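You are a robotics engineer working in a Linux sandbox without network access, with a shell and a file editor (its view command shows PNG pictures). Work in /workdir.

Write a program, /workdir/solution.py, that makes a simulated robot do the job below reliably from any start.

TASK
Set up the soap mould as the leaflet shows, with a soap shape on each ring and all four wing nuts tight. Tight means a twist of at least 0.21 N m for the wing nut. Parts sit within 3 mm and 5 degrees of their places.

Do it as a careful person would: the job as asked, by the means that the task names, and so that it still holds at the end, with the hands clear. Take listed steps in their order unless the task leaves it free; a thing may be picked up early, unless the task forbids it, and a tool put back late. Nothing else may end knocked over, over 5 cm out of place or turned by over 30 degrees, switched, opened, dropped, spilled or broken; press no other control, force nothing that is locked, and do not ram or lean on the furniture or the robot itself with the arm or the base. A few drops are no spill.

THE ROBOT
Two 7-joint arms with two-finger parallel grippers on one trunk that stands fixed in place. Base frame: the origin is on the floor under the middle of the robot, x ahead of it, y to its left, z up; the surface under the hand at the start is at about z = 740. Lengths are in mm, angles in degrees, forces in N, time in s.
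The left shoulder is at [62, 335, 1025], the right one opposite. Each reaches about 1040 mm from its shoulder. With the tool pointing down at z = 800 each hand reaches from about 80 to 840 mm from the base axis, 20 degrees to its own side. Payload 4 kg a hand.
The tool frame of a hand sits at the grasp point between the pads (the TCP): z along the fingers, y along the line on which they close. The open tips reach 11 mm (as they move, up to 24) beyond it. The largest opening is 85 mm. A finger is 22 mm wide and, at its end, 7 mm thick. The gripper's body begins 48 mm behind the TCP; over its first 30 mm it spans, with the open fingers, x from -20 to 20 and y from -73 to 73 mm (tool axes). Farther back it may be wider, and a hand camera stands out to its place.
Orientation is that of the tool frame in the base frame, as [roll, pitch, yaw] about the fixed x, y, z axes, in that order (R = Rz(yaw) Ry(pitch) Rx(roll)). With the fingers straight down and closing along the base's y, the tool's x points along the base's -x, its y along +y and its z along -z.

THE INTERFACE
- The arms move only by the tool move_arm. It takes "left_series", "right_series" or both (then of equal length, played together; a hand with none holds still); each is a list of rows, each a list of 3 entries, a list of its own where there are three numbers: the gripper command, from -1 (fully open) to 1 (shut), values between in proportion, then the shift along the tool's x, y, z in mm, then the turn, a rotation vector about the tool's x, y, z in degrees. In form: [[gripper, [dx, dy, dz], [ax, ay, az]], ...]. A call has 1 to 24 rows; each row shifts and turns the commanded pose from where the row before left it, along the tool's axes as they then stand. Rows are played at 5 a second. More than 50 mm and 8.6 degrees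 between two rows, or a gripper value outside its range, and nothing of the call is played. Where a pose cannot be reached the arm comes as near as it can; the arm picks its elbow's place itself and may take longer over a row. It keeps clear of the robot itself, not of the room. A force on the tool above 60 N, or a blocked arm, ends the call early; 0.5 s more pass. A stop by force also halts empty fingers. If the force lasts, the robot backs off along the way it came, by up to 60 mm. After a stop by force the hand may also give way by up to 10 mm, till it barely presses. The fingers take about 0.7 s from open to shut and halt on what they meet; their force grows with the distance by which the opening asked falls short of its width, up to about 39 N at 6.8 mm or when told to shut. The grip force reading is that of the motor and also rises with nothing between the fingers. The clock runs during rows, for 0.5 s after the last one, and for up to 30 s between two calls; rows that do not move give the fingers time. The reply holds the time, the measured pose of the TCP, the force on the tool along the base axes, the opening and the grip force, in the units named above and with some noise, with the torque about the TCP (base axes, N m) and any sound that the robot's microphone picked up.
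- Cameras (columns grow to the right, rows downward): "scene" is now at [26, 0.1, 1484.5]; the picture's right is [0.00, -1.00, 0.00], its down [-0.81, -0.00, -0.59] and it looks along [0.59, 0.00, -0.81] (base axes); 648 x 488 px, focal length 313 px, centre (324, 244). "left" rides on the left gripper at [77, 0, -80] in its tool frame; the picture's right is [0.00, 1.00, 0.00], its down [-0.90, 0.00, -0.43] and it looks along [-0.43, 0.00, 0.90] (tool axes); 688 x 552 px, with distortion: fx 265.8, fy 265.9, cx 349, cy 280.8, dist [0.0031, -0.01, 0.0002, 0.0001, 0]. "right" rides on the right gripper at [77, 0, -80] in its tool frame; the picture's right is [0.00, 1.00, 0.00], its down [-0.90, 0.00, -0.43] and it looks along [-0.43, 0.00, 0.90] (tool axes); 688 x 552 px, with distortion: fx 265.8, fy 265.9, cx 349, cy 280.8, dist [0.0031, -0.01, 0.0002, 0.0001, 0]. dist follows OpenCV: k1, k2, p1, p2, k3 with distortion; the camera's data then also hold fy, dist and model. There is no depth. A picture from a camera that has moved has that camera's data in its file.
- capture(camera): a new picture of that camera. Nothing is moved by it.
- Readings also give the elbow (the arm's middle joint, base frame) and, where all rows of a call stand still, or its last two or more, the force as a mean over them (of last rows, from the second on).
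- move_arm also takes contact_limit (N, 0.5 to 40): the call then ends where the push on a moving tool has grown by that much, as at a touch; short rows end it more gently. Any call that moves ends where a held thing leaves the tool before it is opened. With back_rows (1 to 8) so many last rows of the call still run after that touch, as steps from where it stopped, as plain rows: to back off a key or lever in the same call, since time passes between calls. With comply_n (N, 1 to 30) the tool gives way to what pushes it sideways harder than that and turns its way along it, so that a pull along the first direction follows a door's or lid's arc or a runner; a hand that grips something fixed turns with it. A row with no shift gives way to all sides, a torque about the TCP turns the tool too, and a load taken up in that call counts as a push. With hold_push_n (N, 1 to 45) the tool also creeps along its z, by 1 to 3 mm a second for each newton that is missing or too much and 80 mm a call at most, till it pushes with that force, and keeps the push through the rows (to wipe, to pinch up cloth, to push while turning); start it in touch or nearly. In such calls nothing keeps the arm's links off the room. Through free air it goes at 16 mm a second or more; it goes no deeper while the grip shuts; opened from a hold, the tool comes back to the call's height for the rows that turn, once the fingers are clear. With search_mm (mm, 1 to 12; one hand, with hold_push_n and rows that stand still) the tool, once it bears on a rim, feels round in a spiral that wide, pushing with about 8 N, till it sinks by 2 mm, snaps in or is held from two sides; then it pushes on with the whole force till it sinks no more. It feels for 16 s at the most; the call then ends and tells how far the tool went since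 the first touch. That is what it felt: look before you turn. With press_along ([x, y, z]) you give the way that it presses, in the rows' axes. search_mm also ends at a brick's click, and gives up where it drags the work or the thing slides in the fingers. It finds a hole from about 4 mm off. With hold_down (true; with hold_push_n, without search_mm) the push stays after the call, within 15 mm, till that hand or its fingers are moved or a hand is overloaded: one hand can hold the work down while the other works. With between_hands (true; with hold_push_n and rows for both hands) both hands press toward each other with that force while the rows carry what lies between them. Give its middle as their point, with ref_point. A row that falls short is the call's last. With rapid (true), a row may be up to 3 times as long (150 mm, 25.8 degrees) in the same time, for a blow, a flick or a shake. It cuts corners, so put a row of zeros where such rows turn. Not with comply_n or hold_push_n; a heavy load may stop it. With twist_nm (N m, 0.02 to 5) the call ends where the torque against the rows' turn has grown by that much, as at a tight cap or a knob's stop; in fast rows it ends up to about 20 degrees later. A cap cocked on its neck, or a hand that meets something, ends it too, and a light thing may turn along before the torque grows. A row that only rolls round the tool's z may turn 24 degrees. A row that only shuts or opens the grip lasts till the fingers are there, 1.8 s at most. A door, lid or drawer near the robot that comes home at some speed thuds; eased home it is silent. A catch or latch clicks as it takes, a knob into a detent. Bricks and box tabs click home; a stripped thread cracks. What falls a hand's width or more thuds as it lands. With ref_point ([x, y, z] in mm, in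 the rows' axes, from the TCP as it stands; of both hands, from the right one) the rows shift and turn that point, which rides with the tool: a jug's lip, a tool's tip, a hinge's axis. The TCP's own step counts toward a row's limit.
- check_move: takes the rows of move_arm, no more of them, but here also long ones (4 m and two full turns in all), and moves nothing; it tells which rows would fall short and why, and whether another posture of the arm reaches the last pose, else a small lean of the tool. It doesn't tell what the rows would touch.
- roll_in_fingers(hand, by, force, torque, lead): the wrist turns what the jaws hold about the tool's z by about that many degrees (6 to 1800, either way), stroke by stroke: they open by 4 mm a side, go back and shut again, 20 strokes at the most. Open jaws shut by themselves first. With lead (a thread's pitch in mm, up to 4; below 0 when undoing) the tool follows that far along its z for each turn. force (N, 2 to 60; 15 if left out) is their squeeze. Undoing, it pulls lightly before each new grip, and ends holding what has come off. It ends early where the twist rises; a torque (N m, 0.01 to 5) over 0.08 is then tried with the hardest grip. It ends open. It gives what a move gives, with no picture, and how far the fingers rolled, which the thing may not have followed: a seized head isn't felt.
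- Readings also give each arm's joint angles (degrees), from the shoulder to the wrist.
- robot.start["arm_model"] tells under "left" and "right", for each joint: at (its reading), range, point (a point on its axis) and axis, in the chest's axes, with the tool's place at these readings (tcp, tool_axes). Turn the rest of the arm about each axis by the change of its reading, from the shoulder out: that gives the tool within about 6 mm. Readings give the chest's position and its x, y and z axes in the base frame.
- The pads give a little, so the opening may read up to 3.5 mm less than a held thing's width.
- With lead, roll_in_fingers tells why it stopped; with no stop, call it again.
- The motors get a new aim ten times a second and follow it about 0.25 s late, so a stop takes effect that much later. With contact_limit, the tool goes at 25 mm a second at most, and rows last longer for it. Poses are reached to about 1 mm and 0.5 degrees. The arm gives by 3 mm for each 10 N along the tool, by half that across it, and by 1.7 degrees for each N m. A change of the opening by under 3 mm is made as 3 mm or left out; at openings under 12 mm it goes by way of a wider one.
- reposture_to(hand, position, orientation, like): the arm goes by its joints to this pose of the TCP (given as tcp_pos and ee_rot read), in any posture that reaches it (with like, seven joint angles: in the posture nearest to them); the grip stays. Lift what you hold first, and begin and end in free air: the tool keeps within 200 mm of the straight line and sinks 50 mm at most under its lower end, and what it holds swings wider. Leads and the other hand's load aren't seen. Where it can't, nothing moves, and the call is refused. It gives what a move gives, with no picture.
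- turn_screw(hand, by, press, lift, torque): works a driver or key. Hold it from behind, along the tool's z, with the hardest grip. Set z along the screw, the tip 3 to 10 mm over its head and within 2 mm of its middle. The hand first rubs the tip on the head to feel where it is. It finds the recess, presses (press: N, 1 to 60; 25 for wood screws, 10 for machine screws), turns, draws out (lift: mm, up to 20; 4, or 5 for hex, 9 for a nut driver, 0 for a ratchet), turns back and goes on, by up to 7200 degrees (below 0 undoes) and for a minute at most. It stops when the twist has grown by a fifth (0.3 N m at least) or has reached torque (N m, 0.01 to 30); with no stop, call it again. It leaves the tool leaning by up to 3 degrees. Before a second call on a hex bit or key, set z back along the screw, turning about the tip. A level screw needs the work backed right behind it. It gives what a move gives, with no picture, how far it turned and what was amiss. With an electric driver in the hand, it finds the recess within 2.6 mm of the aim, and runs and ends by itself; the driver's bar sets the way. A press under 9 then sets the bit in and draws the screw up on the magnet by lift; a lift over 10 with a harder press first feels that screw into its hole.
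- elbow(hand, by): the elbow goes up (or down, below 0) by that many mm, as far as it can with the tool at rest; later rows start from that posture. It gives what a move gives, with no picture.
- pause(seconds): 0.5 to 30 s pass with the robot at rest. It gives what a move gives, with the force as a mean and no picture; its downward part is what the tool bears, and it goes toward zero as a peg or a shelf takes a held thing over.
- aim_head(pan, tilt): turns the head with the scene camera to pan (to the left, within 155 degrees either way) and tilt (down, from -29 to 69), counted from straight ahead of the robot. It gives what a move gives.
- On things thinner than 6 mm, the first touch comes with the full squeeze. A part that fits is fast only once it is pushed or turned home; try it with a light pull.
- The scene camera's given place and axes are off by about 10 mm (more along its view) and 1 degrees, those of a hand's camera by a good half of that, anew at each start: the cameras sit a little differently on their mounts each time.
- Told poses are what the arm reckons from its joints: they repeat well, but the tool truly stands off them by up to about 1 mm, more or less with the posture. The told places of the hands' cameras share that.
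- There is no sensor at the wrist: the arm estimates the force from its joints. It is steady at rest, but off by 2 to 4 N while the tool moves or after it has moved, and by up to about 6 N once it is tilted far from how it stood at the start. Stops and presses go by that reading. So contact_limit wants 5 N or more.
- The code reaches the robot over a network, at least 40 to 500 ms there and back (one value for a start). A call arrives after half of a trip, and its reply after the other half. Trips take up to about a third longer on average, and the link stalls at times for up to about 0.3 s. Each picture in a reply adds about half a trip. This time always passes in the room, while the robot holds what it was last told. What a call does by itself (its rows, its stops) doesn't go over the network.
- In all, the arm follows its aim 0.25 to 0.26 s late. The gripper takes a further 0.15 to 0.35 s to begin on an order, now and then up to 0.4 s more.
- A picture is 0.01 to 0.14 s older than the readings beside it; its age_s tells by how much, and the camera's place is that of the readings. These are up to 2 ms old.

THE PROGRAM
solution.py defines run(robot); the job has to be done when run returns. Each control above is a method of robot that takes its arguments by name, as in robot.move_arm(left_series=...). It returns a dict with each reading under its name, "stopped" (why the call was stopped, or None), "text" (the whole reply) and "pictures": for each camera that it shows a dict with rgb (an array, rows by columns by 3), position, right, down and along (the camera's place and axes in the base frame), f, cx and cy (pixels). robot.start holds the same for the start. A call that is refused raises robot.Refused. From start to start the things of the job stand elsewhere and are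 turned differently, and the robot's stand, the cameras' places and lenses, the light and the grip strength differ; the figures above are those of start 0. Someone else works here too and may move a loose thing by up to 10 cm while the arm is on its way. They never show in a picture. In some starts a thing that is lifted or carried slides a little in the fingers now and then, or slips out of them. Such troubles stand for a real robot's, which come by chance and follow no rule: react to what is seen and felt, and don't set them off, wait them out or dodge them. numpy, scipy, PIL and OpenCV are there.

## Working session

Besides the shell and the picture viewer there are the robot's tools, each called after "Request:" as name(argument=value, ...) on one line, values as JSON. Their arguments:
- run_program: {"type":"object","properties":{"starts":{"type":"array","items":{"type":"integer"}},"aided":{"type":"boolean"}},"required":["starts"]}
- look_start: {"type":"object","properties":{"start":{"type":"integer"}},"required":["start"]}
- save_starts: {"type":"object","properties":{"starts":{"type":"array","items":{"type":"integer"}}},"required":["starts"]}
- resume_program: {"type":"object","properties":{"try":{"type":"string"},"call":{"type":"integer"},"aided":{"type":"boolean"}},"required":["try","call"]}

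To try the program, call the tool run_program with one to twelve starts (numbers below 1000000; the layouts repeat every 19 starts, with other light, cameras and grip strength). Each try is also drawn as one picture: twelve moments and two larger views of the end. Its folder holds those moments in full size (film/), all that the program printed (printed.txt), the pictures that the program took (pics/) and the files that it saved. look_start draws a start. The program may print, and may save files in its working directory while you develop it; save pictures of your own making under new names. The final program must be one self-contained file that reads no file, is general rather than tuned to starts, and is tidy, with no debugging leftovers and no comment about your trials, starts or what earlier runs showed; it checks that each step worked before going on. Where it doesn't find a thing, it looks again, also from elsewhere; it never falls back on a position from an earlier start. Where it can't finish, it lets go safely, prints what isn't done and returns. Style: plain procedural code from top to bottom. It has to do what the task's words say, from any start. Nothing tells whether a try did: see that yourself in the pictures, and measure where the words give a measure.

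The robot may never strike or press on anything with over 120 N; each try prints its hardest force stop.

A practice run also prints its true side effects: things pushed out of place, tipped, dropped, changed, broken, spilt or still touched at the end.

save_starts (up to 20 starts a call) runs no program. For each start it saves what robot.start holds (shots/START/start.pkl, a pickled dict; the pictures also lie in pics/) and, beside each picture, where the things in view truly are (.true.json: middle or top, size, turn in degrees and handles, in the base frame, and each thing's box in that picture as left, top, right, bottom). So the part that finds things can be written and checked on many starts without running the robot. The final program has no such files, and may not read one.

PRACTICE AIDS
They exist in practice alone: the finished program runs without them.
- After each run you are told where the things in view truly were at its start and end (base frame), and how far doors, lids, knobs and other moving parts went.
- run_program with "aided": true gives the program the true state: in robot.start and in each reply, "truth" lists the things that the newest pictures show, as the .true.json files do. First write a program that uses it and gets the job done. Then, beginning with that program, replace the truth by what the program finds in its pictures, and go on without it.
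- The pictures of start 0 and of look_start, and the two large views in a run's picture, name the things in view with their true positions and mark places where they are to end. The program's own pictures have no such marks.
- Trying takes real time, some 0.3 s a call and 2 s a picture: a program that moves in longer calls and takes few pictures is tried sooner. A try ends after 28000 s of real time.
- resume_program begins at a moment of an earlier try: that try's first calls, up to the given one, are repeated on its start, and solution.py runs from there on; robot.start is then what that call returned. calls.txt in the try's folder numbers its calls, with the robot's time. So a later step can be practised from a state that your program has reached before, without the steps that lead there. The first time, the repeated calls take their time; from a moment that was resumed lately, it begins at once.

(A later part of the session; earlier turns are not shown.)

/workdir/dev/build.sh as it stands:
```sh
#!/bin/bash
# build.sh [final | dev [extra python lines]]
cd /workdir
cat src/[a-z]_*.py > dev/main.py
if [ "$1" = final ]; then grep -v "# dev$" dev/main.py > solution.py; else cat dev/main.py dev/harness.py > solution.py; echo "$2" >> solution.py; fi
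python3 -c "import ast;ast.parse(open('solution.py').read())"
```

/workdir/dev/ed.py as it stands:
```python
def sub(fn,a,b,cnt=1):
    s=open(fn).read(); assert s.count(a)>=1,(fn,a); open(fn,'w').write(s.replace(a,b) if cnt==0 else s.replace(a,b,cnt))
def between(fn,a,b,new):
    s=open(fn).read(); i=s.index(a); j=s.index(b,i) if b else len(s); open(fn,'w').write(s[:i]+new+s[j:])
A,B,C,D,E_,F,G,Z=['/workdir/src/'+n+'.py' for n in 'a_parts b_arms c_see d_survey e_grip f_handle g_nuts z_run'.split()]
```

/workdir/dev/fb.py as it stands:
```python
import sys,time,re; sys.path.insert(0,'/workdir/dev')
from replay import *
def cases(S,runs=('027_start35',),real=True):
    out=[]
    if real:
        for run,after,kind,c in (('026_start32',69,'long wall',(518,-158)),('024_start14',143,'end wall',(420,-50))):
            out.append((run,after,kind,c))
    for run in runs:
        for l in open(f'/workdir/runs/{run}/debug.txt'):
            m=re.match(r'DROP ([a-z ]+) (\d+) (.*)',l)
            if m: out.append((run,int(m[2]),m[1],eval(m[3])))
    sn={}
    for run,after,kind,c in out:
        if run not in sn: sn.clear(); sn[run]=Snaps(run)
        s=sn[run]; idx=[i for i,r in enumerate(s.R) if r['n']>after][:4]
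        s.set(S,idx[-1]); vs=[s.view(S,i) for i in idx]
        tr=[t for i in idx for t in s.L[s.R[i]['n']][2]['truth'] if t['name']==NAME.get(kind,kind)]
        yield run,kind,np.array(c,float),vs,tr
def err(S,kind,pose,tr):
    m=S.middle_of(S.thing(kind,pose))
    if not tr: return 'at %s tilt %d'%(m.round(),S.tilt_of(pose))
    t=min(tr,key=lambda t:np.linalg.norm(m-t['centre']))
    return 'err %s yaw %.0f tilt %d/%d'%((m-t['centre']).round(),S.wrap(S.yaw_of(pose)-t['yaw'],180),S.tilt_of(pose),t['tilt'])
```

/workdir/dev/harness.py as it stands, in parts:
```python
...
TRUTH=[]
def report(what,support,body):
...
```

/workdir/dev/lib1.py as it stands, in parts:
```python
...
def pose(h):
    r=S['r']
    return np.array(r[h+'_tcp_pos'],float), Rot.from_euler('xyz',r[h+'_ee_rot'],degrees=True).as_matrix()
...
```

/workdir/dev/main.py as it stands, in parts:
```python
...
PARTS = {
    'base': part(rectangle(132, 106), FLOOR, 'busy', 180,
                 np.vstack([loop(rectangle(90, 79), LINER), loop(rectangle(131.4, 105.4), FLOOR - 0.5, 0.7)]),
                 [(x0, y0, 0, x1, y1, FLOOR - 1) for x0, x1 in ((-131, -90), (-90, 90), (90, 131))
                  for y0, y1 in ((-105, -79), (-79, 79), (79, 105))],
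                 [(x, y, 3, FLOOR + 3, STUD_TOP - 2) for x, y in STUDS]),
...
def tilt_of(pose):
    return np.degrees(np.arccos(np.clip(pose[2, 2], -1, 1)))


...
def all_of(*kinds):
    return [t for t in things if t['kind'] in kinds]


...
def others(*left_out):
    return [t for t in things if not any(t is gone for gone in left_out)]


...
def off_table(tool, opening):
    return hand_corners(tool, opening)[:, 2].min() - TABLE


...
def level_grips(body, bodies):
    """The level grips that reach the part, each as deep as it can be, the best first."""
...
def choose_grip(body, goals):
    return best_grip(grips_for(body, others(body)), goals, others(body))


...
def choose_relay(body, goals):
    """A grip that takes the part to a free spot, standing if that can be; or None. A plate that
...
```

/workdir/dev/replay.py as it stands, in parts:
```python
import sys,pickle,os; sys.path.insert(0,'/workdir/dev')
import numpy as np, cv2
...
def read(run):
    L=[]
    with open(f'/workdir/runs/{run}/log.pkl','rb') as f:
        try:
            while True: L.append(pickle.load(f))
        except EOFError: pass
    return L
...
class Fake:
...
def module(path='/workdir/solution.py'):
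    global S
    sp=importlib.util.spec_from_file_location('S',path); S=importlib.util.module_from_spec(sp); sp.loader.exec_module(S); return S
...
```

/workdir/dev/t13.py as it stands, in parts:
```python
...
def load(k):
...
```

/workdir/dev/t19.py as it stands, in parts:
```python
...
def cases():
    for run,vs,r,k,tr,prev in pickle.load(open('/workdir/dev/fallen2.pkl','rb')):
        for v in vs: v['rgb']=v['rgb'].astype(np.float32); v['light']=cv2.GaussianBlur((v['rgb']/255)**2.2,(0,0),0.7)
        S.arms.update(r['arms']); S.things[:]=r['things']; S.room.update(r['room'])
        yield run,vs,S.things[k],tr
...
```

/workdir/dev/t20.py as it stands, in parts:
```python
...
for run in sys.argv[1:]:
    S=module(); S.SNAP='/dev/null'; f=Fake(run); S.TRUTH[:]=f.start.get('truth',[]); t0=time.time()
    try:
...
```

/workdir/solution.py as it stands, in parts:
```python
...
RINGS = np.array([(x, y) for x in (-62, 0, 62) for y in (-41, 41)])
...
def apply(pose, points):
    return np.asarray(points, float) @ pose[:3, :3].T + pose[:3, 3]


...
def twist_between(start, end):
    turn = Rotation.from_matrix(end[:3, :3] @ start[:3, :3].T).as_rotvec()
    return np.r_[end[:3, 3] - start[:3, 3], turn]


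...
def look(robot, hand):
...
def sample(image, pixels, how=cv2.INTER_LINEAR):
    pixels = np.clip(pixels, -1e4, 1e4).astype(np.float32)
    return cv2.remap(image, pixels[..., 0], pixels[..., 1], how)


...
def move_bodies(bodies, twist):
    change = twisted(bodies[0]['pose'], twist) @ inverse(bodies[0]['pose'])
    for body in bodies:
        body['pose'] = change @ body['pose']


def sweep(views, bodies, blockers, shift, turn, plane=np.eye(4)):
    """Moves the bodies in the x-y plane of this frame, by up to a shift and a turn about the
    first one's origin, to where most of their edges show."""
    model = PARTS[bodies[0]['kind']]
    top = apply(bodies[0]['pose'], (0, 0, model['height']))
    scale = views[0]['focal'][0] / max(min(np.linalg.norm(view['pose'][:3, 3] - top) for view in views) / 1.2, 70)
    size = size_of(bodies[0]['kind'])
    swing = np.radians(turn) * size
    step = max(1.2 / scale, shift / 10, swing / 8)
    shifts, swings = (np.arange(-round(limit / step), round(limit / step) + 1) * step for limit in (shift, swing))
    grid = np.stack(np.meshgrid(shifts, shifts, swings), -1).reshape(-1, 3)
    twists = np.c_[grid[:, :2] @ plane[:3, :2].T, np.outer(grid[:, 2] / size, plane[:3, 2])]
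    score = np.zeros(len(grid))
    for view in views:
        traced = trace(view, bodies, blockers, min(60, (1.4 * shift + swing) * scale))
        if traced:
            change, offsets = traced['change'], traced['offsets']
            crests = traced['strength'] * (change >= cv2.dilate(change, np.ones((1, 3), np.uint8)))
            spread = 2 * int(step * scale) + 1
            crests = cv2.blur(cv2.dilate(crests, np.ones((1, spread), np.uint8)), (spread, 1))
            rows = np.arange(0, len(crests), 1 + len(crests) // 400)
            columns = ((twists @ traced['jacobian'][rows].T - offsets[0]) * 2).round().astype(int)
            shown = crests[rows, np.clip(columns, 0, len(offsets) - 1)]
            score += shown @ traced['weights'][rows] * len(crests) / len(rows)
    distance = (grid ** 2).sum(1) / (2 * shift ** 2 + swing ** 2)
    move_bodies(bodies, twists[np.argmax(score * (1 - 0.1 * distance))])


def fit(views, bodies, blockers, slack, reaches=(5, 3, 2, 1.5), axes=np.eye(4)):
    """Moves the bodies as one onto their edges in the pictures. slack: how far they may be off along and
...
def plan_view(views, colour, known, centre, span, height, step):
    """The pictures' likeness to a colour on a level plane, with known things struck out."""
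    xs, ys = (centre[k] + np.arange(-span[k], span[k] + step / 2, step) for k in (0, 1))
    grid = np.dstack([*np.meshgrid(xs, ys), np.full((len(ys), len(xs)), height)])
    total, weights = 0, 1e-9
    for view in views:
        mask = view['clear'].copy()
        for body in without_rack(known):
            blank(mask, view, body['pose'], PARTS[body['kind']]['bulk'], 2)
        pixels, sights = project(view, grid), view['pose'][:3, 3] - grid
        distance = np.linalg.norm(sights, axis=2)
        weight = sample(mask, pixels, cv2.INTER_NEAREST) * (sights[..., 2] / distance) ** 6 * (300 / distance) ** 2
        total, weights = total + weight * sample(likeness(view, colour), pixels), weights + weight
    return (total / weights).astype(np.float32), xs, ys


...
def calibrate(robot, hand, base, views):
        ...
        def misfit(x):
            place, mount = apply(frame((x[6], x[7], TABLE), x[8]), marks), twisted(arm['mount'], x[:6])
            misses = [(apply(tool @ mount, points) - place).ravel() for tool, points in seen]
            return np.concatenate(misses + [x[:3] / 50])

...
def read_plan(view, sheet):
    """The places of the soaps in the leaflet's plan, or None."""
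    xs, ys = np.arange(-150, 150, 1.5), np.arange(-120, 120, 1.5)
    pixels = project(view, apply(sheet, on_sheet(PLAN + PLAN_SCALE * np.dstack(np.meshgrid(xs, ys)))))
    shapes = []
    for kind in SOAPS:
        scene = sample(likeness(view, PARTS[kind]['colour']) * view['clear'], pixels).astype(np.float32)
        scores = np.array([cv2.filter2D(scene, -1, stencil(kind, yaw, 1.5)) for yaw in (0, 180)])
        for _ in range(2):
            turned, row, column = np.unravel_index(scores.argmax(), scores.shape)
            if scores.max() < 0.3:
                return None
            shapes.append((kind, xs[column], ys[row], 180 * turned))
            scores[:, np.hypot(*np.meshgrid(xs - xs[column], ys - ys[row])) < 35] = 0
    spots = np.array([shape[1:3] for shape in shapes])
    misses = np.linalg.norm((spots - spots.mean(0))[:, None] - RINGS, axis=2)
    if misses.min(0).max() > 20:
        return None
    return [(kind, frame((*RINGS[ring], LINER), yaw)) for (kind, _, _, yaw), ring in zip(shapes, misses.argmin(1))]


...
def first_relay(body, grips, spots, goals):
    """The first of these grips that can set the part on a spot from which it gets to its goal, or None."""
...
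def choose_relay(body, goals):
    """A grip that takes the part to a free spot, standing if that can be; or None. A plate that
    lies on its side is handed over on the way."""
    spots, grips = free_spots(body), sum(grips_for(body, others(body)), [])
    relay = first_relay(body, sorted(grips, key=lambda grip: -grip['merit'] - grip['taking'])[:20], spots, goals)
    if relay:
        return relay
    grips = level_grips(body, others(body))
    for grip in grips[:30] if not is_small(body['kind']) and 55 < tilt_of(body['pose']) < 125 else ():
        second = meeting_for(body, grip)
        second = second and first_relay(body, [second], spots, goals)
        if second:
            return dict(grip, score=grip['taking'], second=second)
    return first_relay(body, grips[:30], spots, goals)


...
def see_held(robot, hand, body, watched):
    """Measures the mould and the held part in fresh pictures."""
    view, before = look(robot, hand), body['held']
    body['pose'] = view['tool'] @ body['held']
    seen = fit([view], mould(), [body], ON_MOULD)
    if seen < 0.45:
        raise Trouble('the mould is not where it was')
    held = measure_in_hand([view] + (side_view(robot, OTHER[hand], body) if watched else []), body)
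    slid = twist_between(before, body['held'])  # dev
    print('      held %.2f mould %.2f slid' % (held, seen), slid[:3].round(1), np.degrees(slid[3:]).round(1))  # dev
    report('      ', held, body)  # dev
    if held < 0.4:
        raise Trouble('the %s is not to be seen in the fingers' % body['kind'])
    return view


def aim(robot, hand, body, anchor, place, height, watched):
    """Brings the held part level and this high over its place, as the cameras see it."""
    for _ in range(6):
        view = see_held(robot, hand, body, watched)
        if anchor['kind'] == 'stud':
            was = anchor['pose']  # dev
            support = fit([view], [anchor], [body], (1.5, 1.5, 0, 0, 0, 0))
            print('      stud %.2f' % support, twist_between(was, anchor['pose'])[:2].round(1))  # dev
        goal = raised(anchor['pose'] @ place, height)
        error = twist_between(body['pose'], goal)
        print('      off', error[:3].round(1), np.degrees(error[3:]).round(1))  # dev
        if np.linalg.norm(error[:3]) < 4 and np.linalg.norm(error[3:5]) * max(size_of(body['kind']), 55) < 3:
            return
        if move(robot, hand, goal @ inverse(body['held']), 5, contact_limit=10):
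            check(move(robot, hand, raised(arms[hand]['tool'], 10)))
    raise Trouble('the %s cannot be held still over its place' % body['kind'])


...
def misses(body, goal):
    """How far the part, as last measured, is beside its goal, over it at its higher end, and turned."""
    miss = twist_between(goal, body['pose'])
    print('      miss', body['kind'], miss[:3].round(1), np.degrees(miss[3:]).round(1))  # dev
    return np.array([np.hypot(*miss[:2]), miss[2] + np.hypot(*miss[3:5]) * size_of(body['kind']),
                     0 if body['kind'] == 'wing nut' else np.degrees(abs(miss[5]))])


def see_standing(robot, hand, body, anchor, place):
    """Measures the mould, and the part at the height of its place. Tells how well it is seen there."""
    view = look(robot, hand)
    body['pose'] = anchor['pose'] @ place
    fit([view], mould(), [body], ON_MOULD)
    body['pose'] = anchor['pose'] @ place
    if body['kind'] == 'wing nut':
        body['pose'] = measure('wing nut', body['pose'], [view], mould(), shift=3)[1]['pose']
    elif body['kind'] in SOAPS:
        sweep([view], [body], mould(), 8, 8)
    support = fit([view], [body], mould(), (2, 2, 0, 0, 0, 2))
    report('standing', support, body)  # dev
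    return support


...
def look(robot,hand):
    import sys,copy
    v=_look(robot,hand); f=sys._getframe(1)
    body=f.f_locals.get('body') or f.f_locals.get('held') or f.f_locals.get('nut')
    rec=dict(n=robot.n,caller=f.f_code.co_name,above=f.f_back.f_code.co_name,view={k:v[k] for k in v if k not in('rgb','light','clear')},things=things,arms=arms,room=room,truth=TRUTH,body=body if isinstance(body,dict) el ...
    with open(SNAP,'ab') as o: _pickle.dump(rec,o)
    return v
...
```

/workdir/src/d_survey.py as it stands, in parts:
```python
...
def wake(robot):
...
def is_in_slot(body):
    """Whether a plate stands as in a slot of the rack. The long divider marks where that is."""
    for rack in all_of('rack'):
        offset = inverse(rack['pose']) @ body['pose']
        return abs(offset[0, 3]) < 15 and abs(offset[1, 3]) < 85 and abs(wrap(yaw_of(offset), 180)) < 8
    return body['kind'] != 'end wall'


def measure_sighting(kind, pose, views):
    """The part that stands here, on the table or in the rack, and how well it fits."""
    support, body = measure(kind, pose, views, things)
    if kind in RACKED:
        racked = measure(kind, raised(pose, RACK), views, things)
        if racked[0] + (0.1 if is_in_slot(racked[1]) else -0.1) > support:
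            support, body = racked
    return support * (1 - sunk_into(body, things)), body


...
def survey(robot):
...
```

```bash
cd /workdir && cat > dev/t21.py <<'E'
import sys,time,io,contextlib; sys.path.insert(0,'/workdir/dev')
from replay import *
for run in sys.argv[1:]:
    S=module(); S.SNAP='/dev/null'; f=Fake(run); S.TRUTH[:]=f.start.get('truth',[]); m=S.measure
    def mm(kind,pose,*a,**k):
        r=m(kind,pose,*a,**k)
        if kind in S.RACKED: S.report('   try z=%d slot %s'%(pose[2,3],S.is_in_slot(r[1])),*r)
        return r
    S.measure=mm
    S.wake(f); S.survey(f)
E
export OMP_NUM_THREADS=1; (python3 dev/t21.py 025_start31 > /tmp/a.txt 2>&1 &  python3 dev/t21.py 029_start54 > /tmp/b.txt 2>&1; wait); grep -v "base from" /tmp/a.txt | head -50; grep -v "base from" /tmp/b.txt | head -40
```

```text
      left camera calibrated to 0.15 mm
      left camera calibrated to 0.14 mm
      right camera calibrated to 0.53 mm
      right camera calibrated to 0.52 mm
      found 0.88 long wall 0.91 err [-0.3  0.  -0. ] 0.3 tilt 0.0/0
      found 0.78 long wall 0.95 err [-0.6  0.3  0. ] -0.0 tilt 0.0/0
      found 0.87 clamp bar 0.87 err [-0.5 -0.1 -0. ] -0.2 tilt 0.0/0
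      found 0.84 clamp bar 0.89 err [-0.5  0.3  0. ] -0.3 tilt 0.0/0
         try z=740 slot True long divider 0.72 err [ 2.8 -1.3 -8. ] -0.6 tilt 0.0/0
         try z=748 slot True long divider 0.93 err [ 1.7  1.6 -0. ] -0.4 tilt 0.0/0
      found 0.75 long divider 0.93 err [ 1.7  1.6 -0. ] -0.4 tilt 0.0/0
         try z=740 slot True end wall 0.91 err [ 3.9 -2.4 -8. ] -0.6 tilt 0.0/0
         try z=748 slot True end wall 0.73 err [ 1.8  0.3 -0. ] -0.4 tilt 0.0/0
      found 0.83 end wall 0.91 err [ 3.9 -2.4 -8. ] -0.6 tilt 0.0/0
         try z=740 slot False end wall 0.91 err [ 1.   2.2 -0. ] -0.1 tilt 0.0/0
         try z=748 slot False end wall 0.80 err [0.  9.5 8. ] -0.3 tilt 0.0/0
      found 0.58 end wall 0.91 err [ 1.   2.2 -0. ] -0.1 tilt 0.0/0
         try z=740 slot True cross divider 0.68 err [ 2.  -4.3 -8. ] -0.6 tilt 0.0/0
         try z=748 slot True cross divider 0.88 err [1.9 1.9 0. ] -0.5 tilt 0.0/0
      found 0.49 cross divider 0.88 err [1.9 1.9 0. ] -0.5 tilt 0.0/0
         try z=740 slot True cross divider 0.72 err [ 1.6  1.4 -8. ] -0.5 tilt 0.0/0
         try z=748 slot True cross divider 0.92 err [ 2.1  2.6 -0. ] -0.7 tilt 0.0/0
      found 0.48 cross divider 0.92 err [ 2.1  2.6 -0. ] -0.7 tilt 0.0/0
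      found 0.73 heart 0.90 err [ 1.9  0.3 -0. ] 0.5 tilt 0.0/0
      found 0.72 heart 0.65 err [ 2.4  1.1 -0. ] -0.4 tilt 0.0/0
      found 0.71 flower 0.56 err [3.1 0.4 0. ] -0.3 tilt 0.0/0
      found 0.68 flower 0.88 err [ 1.1  0.4 -0. ] -1.3 tilt 0.0/0
      found 0.19 flower 0.32 err [-17.2  12.7   0. ] 4.7 tilt 0.0/0
      found 0.75 star 0.67 err [ 1.5  1.2 -0. ] -0.3 tilt 0.0/0
      found 0.74 star 0.70 err [ 1.5  2.6 -0. ] -0.1 tilt 0.0/0
      found 0.26 star 0.28 err [ 24.6 590.2  -0. ] -23.5 tilt 0.0/0
      found 0.20 star 0.18 err [174.2 256.4  -0. ] 2.3 tilt 0.0/0
      found 0.18 star 0.37 err [ 90.6 438.   -0. ] -2.5 tilt 0.0/0
      found 0.75 wing nut 0.75 at [517.2 390.4 749. ] 71.8
      found 0.73 wing nut 0.71 at [666.7  53.3 749. ] 6.0
      found 0.70 wing nut 0.68 at [588.5 236.2 749. ] 10.3
      found 0.63 wing nut 0.70 at [637.  273.3 749. ] 164.0
      found 0.32 wing nut 0.39 at [582.4 571.1 749. ] -0.4
      found 0.32 wing nut 0.13 at [221.5 366.9 749. ] 68.8
      found 0.31 wing nut 0.23 at [ 284.3 -347.5  749. ] 85.6
      left camera calibrated to 0.21 mm
      left camera calibrated to 0.20 mm
      right camera calibrated to 0.23 mm
      right camera calibrated to 0.23 mm
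      found 0.84 long wall 0.94 err [-0.8  0.1  0. ] 0.1 tilt 0.0/0
      found 0.81 long wall 0.97 err [-0.7 -0.3 -0. ] -0.3 tilt 0.0/0
      found 0.88 clamp bar 0.98 err [-0.2  0.4 -0. ] -0.3 tilt 0.0/0
      found 0.88 clamp bar 0.96 err [-0.5 -0.2  0. ] 0.3 tilt 0.0/0
         try z=740 slot True long divider 0.80 err [-0.2 -1.2 -8. ] 0.5 tilt 0.0/0
         try z=748 slot True long divider 0.92 err [-0.   0.1 -0. ] 0.3 tilt 0.0/0
      found 0.70 long divider 0.92 err [-0.   0.1 -0. ] 0.3 tilt 0.0/0
         try z=740 slot True end wall 0.70 err [ 1.3 -1.1 -8. ] 0.5 tilt 0.0/0
         try z=748 slot True end wall 0.96 err [-0.2  0.3  0. ] 0.4 tilt 0.0/0
      found 0.77 end wall 0.96 err [-0.2  0.3  0. ] 0.4 tilt 0.0/0
         try z=740 slot True end wall 0.76 err [ 0.5 -2.3 -8. ] 0.6 tilt 0.0/0
         try z=748 slot True end wall 0.95 err [-0.   0.8  0. ] 0.3 tilt 0.0/0
      found 0.74 end wall 0.95 err [-0.   0.8  0. ] 0.3 tilt 0.0/0
         try z=740 slot True cross divider 0.70 err [-1.9 -3.1 -8. ] 0.4 tilt 0.0/0
         try z=748 slot True cross divider 0.84 err [-0.1 -4.7  0. ] 0.4 tilt 0.0/0
      found 0.46 cross divider 0.84 err [-0.1 -4.7  0. ] 0.4 tilt 0.0/0
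         try z=740 slot True cross divider 0.69 err [-1.1 -1.1 -8. ] 0.4 tilt 0.0/0
         try z=748 slot True cross divider 0.90 err [ 0.   0.8 -0. ] 0.4 tilt 0.0/0
      found 0.43 cross divider 0.90 err [ 0.   0.8 -0. ] 0.4 tilt 0.0/0
      found 0.73 heart 0.91 err [-0.3  1.  -0. ] 0.1 tilt 0.0/0
      found 0.71 heart 0.86 err [-0.5  0.3 -0. ] 1.4 tilt 0.0/0
      found 0.73 flower 0.85 err [-1.   0.4 -0. ] 0.6 tilt 0.0/0
      found 0.72 flower 0.88 err [-0.7  0.3 -0. ] -0.5 tilt 0.0/0
      found 0.73 star 0.91 err [-1.2  2.2 -0. ] 0.2 tilt 0.0/0
      found 0.64 star 0.85 err [-1.6 -0.2 -0. ] -0.5 tilt 0.0/0
      found 0.77 wing nut 0.82 at [346.2 490.9 749. ] 36.8
      found 0.76 wing nut 0.90 at [695.2 243.8 749. ] 13.6
      found 0.71 wing nut 0.85 at [710.7 310.4 749. ] 85.0
      found 0.68 wing nut 0.77 at [706.9 539.  749. ] 80.2
```

```bash
cd /workdir && python3 - <<'E'
exec(open('/workdir/dev/ed.py').read())
sub(D,"(0.1 if is_in_slot(racked[1]) else -0.1)","(0.3 if is_in_slot(racked[1]) else -0.1)")
E
dev/build.sh dev "VERBOSE=True"; cat > dev/t22.py <<'E'
# grips for the fallen parts of 028/029
import sys; sys.path.insert(0,'/workdir/dev')
import t19,time
from replay import *
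S=t19.S
def goals_for(kind):
    base=S.all_of('base')[0]['pose']; F=S.frame
    place={'long wall':F((0,-90,18)),'end wall':F((97,0,18),90),'long divider':F((0,0,18.3)),'cross divider':F((31,0,18.3),90),'clamp bar':F((112,0,58),90),'wing nut':F((112,90,76))}.get(kind,F((0,41,18.3)))
    return [base@place@F(yaw=t) for t in range(0,360,45 if kind=='wing nut' else S.PARTS[kind]['period'])]
if __name__=='__main__':
  for run,vs,b,tr in t19.cases():
    kind=b['kind']; t0=time.time(); goals=goals_for(kind)
    g=S.choose_grip(b,goals); how='direct'
    if not g: g=S.choose_relay(b,goals); how='relay'
    txt='NONE, %d level grips'%len(S.level_grips(b,S.others(b))) if not g else ''
    if g:
        tool=b['pose']@g['hold']; e=g.get('second',g)
        txt='%s %s score %.0f width %.1f lean %.0f tips z %.1f offset %.0f -> %s tilt %.0f'%(how,g['hand'],g['score'],g['width'],S.tilt_of(tool@np.diag([1,-1,-1,1.])),S.off_table(tool,g['width']),g['hold'][0,3],e['goal'][:3,3].round(),S.tilt_of(e['goal']))
        if 'second' in g: txt+=' HANDOVER merit %.0f'%e['merit']
    print(run,kind,'tilt %.0f'%S.tilt_of(b['pose']),'%.0fs'%(time.time()-t0),txt,flush=True)
E
export OMP_NUM_THREADS=1; (python3 dev/t22.py > /tmp/a.txt 2>&1 &  python3 dev/t16.py > /tmp/b.txt 2>&1; wait); cat /tmp/a.txt /tmp/b.txt
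```

```text
028_start14 end wall tilt 15 3s relay right score 196 width 20.3 lean 0 tips z 8.3 offset 45 -> [ 456. -146.  741.] tilt 13
028_start14 end wall tilt 107 4s relay right score 51 width 41.6 lean 0 tips z 2.3 offset 44 -> [ 460. -145.  740.] tilt 0 HANDOVER merit 46
029_start40 long wall tilt 90 6s relay left score 38 width 40.0 lean 0 tips z 17.8 offset -25 -> [595. 140. 740.] tilt 0 HANDOVER merit 42
029_start40 end wall tilt 71 4s relay right score 51 width 41.5 lean 0 tips z 0.0 offset -70 -> [565.  95. 740.] tilt 0 HANDOVER merit 41
029_start44 end wall tilt 23 4s relay right score 191 width 11.5 lean 0 tips z 29.4 offset 2 -> [415. -70. 740.] tilt 0
029_start44 flower tilt 88 12s NONE, 0 level grips
029_start46 end wall tilt 91 5s relay right score 51 width 40.1 lean 0 tips z 15.2 offset -45 -> [310. 290. 740.] tilt 0 HANDOVER merit 46
029_start46 wing nut tilt 92 5s relay left score 175 width 32.6 lean 30 tips z 0.2 offset -5 -> [595.  81. 742.] tilt 14
029_start50 end wall tilt 94 5s NONE, 0 level grips
029_start53 long wall tilt 87 6s relay right score 29 width 40.9 lean 0 tips z 17.1 offset -25 -> [340. 395. 740.] tilt 0 HANDOVER merit 42
029_start53 end wall tilt 23 5s relay left score 191 width 13.1 lean 0 tips z 48.2 offset -2 -> [ 565. -144.  740.] tilt 2
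long wall tilt 0 spots 18 2s direct right score 157 width 20.0 lean 0 tips z 22.1 offset 10 -> [ 510. -164.  758.] tilt 0
end wall tilt 103 spots 60 6s relay right score 51 width 41.6 lean 0 tips z 5.4 offset -44 -> [ 460. -145.  740.] tilt 0 HANDOVER merit 46
wing nut tilt 0 spots 60 1s direct left score 157 width 32.6 lean 0 tips z 20.7 offset 0 -> [589. -18. 816.] tilt 0
heart tilt 90 spots 60 4s relay right score 174 width 30.7 lean 20 tips z 0.7 offset 9 -> [374. -41. 744.] tilt 22
end wall tilt 71 spots 60 6s relay right score 198 width 41.5 lean 0 tips z 5.0 offset 24 -> [410. -58. 745.] tilt 70
cross divider tilt 128 spots 60 5s relay right score 200 width 33.2 lean 0 tips z 9.5 offset 1 -> [341. 230. 766.] tilt 129
star tilt 0 spots 60 1s direct right score 153 width 30.9 lean 0 tips z 3.0 offset 0 -> [495.  60. 758.] tilt 0
wing nut tilt 90 spots 60 5s relay left score 174 width 32.4 lean 20 tips z 0.7 offset -5 -> [700.  67. 743.] tilt 22
flower tilt 45 spots 60 6s relay right score 129 width 33.0 lean 48 tips z 18.2 offset -4 -> [685.   5. 740.] tilt 0
clamp bar tilt 0 spots 30 2s direct left score 157 width 32.0 lean 0 tips z 2.5 offset 0 -> [399. 131. 798.] tilt 0
long wall tilt 111 spots 24 8s relay left score 51 width 44.5 lean 0 tips z 4.4 offset 45 -> [355. 215. 740.] tilt 0 HANDOVER merit 48
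end wall tilt 90 spots 40 6s relay left score 40 width 40.0 lean 0 tips z 18.2 offset 45 -> [ 595. -310.  740.] tilt 0 HANDOVER merit 46
long wall tilt 17 spots 14 7s relay left score 194 width 30.7 lean 0 tips z 24.5 offset 70 -> [319.  50. 743.] tilt 17
wing nut tilt 0 spots 60 14s relay left score 153 width 32.0 lean 36 tips z 0.5 offset 2 -> [430.   5. 740.] tilt 2
```

```bash
cd /workdir && python3 - <<'E'
import sys; sys.path.insert(0,'dev')
from replay import *
L=read('025_start9'); ims=[]
for m,k,rep in L[1:]:
    if m=='capture': ims.append(list(rep['pictures'].values())[0]['rgb'][...,::-1])
print(len(ims),[i.shape for i in ims][:3])
s=L[0]['pictures']; 
pick=[s['left']['rgb'][...,::-1],s['right']['rgb'][...,::-1]]+[i for i in ims if i.shape[1]==688][:4]
cv2.imwrite('dev/g.png',cv2.resize(np.vstack([np.hstack(pick[:3]),np.hstack(pick[3:6])]),None,fx=0.8,fy=0.8))
import glob,pickle
rows=[]
for f in glob.glob('shots/*/start.pkl'):
    p=pickle.load(open(f,'rb'))['pictures']
    for h in('left','right'):
        im=p[h]['rgb'][100:400,150:550].reshape(-1,3)
        rows.append((np.median(im,0).max(),(im.min(1)>=250).mean().round(2),(im.max(1)>=254).mean().round(2),f.split('/')[1],h))
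rows.sort(reverse=True); print(len(rows)); print(rows[:12]); print(rows[-6:])
E
```

```text
10 [(488, 648, 3), (552, 688, 3), (552, 688, 3)]
78
[(np.float64(252.0), np.float64(0.39), np.float64(0.46), '9', 'left'), (np.float64(220.0), np.float64(0.1), np.float64(0.22), '17', 'left'), (np.float64(207.0), np.float64(0.1), np.float64(0.2), '114', 'left'), (np.float64(205.0), np.float64(0.14), np.float64(0.21), '8', 'left'), (np.float64(202.0), np.float64(0.06), np.float64(0.19), '18', 'left'), (np.float64(196.0), np.float64(0.08), np.float64(0.14), '10', 'left'), (np.float64(190.0), np.float64(0.08), np.float64(0.23), '109', 'left'), (np.float64(190.0), np.float64(0.08), np.float64(0.12), '16', 'left'), (np.float64(185.0), np.float64(0.0), np.float64(0.02), '6', 'left'), (np.float64(185.0), np.float64(0.0), np.float64(0.0), '9', 'right'), (np.float64(183.0), np.float64(0.08), np.float64(0.17), '7', 'left'), (np.float64(182.0), np.float64(0.0), np.float64(0.05), '0', 'left')]
[(np.float64(129.0), np.float64(0.0), np.float64(0.0), '107', 'right'), (np.float64(127.0), np.float64(0.0), np.float64(0.0), '116', 'right'), (np.float64(123.0), np.float64(0.0), np.float64(0.0), '5', 'right'), (np.float64(122.0), np.float64(0.0), np.float64(0.0), '3', 'right'), (np.float64(122.0), np.float64(0.0), np.float64(0.0), '111', 'right'), (np.float64(115.0), np.float64(0.0), np.float64(0.0), '117', 'right')]
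```

View /workdir/dev/g.png

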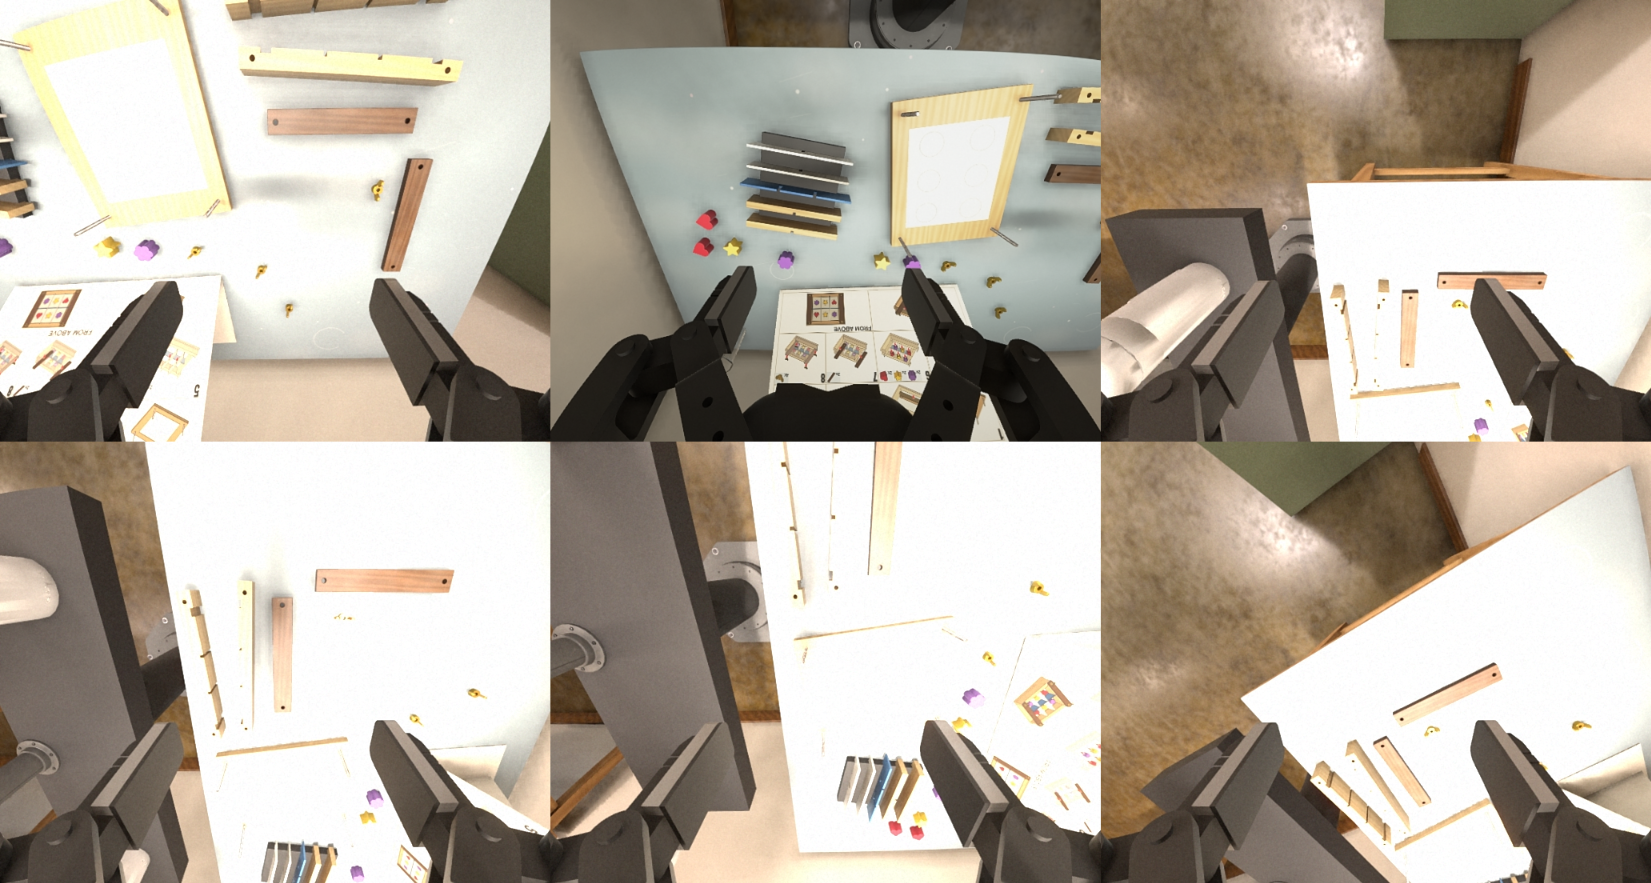

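```bash
cd /workdir && dev/build.sh final && python3 - <<'E'
import ast,re,collections
src=open('solution.py').read(); tree=ast.parse(src)
names=collections.Counter(n.id for n in ast.walk(tree) if isinstance(n,ast.Name) and isinstance(n.ctx,ast.Load))
for n in tree.body:
    if isinstance(n,(ast.FunctionDef,ast.ClassDef)) and not names[n.name]: print('unused def',n.name)
    if isinstance(n,ast.Assign):
        for t in ast.walk(n):
            if isinstance(t,ast.Name) and isinstance(t.ctx,ast.Store) and not names[t.id]: print('unused',t.id)
    if isinstance(n,(ast.Import,ast.ImportFrom)):
        for a in n.names:
            if not names[a.asname or a.name]: print('unused import',a.name)
top={n.name for n in tree.body if isinstance(n,ast.FunctionDef)}
import builtins
glob=top|{t.id for n in tree.body if isinstance(n,ast.Assign) for t in ast.walk(n) if isinstance(t,ast.Name)}|{a.asname or a.name for n in tree.body if isinstance(n,(ast.Import,ast.ImportFrom)) for a in n.names}|{'Trouble'}|set(dir(builtins))
for f in tree.body:
    if isinstance(f,ast.FunctionDef):
        st={n.id for n in ast.walk(f) if isinstance(n,ast.Name) and isinstance(n.ctx,ast.Store)}|{a.arg for n in ast.walk(f) if isinstance(n,ast.arguments) for a in n.args+n.kwonlyargs+[x for x in(n.vararg,n.kwarg) if x]}|{n.name for n in ast.walk(f) if isinstance(n,(ast.FunctionDef,ast.ExceptHandler)) and n is not f and n.name}
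        ld={n.id for n in ast.walk(f) if isinstance(n,ast.Name) and isinstance(n.ctx,ast.Load)}
        if st-ld-{'_'}: print(f.name,'unused local',st-ld-{'_'})
        if st&top: print(f.name,'shadows',st&top)
        if ld-st-glob: print(f.name,'UNDEFINED',ld-st-glob)
print([(i+1,len(l)) for i,l in enumerate(src.split('\n')) if len(l)>120], len(src.split('\n')))
print([i+1 for i,l in enumerate(src.split('\n')) if l.startswith('# ----') ])
print(re.findall(r'\n\n\n\n+.*|[^\n]\n\n?(?:def |# ----).*',src))
print(re.findall(r'.*print\(.*',src))
E
```

```text
unused def run
sweep shadows {'distance', 'shown'}
plan_view shadows {'distance'}
calibrate shadows {'misses'}
read_plan shadows {'misses'}
choose_relay shadows {'relay'}
see_held unused local {'before'}
aim unused local {'support'}
[] 1987
[43, 105, 314, 558, 882, 992, 1267, 1482, 1821, 1917]
['s\n\ndef rigid(position, axes):', '.\n\ndef rectangle(x, y):', 'e\n\n# ---------------------------------------------------------------- seeing', ']\n# ---------------------------------------------------------------- getting to know the table', '\n\n\n\n\n# ---------------------------------------------------------------- choosing a grip', 'b\n\ndef inspect(robot):']
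['def footprint(hand, joints, tool):', '    gap = np.linalg.norm(footprint(hand, joints, tool)[:, None] - other_arm, axis=2).min() - 230', "    other_arm, options = footprint(OTHER[hand], busy['joints'], busy['tool']), []", "            print('Trying again: %s.' % trouble)", "            print('Trying again: %s.' % trouble)", "        print('Giving up: %s.' % trouble)", "    print('Not done: %s.' % ', '.join(undone) if undone else 'Done: the mould is set up and its nuts are tight.')"]
```

```bash
cd /workdir && cat > /tmp/e3.py <<'E'
exec(open('/workdir/dev/ed.py').read())
sub(C,'''            shown = crests[rows, np.clip(columns, 0, len(offsets) - 1)]
            score += shown @ traced['weights'][rows] * len(crests) / len(rows)
    distance = (grid ** 2).sum(1) / (2 * shift ** 2 + swing ** 2)
    move_bodies(bodies, twists[np.argmax(score * (1 - 0.1 * distance))])''','''            hits = crests[rows, np.clip(columns, 0, len(offsets) - 1)]
            score += hits @ traced['weights'][rows] * len(crests) / len(rows)
    far = (grid ** 2).sum(1) / (2 * shift ** 2 + swing ** 2)
    move_bodies(bodies, twists[np.argmax(score * (1 - 0.1 * far))])''')
sub(C,'''        distance = np.linalg.norm(sights, axis=2)
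        weight = sample(mask, pixels, cv2.INTER_NEAREST) * (sights[..., 2] / distance) ** 6 * (300 / distance) ** 2''','''        ranges = np.linalg.norm(sights, axis=2)
        weight = sample(mask, pixels, cv2.INTER_NEAREST) * (sights[..., 2] / ranges) ** 6 * (300 / ranges) ** 2''')
sub(D,'''            misses = [(apply(tool @ mount, points) - place).ravel() for tool, points in seen]
            return np.concatenate(misses + [x[:3] / 50])''','''            errors = [(apply(tool @ mount, points) - place).ravel() for tool, points in seen]
            return np.concatenate(errors + [x[:3] / 50])''')
sub(D,'''    misses = np.linalg.norm((spots - spots.mean(0))[:, None] - RINGS, axis=2)
    if misses.min(0).max() > 20:''','''    gaps = np.linalg.norm((spots - spots.mean(0))[:, None] - RINGS, axis=2)
    if gaps.min(0).max() > 20:''')
sub(D,"zip(shapes, misses.argmin(1))","zip(shapes, gaps.argmin(1))")
sub(E_,'''    relay = first_relay(body, sorted(grips, key=lambda grip: -grip['merit'] - grip['taking'])[:20], spots, goals)
    if relay:
        return relay
''','''    plain = first_relay(body, sorted(grips, key=lambda grip: -grip['merit'] - grip['taking'])[:20], spots, goals)
    if plain:
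        return plain
''')
sub(F,'''    view, before = look(robot, hand), body['held']
''','''    view = look(robot, hand)
    before = body['held']  # dev
''')
sub(F,'''            support = fit([view], [anchor], [body], (1.5, 1.5, 0, 0, 0, 0))
            print('      stud %.2f' % support, twist_between(was, anchor['pose'])[:2].round(1))  # dev
''','''            fit([view], [anchor], [body], (1.5, 1.5, 0, 0, 0, 0))
            print('      stud', twist_between(was, anchor['pose'])[:2].round(1))  # dev
''')
import re
fs=[A,B,C,D,E_,F,G,Z]
for k,f in enumerate(fs):
    s=open(f).read().strip('\n')+'\n'
    open(f,'w').write(('\n\n' if k else '')+s)
for f in fs:
    s=open(f).read()
    s=re.sub(r'(\n# -{20,}[^\n]*\n(?:#[^\n]*\n)*)\n(def )',r'\1\n\n\2',s); open(f,'w').write(s)
E
python3 /tmp/e3.py; dev/build.sh final; python3 - <<'E'
import re
src=open('/workdir/solution.py').read()
print(re.findall(r'\n\n\n\n+.*|[^\n]\n\n?(?:def |# ----).*',src))
E
sed -n 1,45p solution.py
```

```text
[]
"""Sets up the soap mould as its leaflet shows.

The hand cameras are calibrated on the mould base. Each part is then found by its
colour and outline, measured by fitting its edges, gripped, measured again in the
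hand, lined up over its place and felt home. Lengths are in mm, angles in degrees.
"""
from contextlib import suppress
from itertools import product

import cv2
import numpy as np
from scipy.linalg import block_diag
from scipy.optimize import least_squares
from scipy.spatial import ConvexHull
from scipy.spatial.transform import Rotation

TABLE = 740.0       # height of the table top
FLOOR = 18.0        # heights from here on are over the underside of the mould base
LINER = 18.3
RIM = 58.0
CLAMP_TOP = 70.0
THREAD = 76.0       # how far down a nut slides on its stud before the thread takes it
STUD_TOP = 83.0
RACK = 8.0          # how far the rack holds its parts over the table
HUB = 14.7          # a nut's width across its hub
STUDS = [(x, y) for x in (-112, 112) for y in (-90, 90)]
RINGS = np.array([(x, y) for x in (-62, 0, 62) for y in (-41, 41)])
HANDS = ('left', 'right')
SIDE = {'left': 1, 'right': -1}
OTHER = {'left': 'right', 'right': 'left'}
STILL = [0.0, 0.0, 0.0]

arms = {}           # what is known of each arm and its camera
things = []         # what is known of the things on the table
last_seen = {}      # for each kind, the last pose of a part that is no longer where it was
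room = {}           # how near the wall on the right may be, and how far the table surely reaches


class Trouble(Exception):
    """A step did not work."""


# ---------------------------------------------------------------- poses
```

```bash
cd /workdir && dev/build.sh dev "VERBOSE=True" && tail -3 solution.py && df -h . | tail -1
```

```text
    for hand in HANDS: arms[hand].setdefault('load',None)
    return r
VERBOSE=True
/dev/vda        252G   15G   67G  18% /
```

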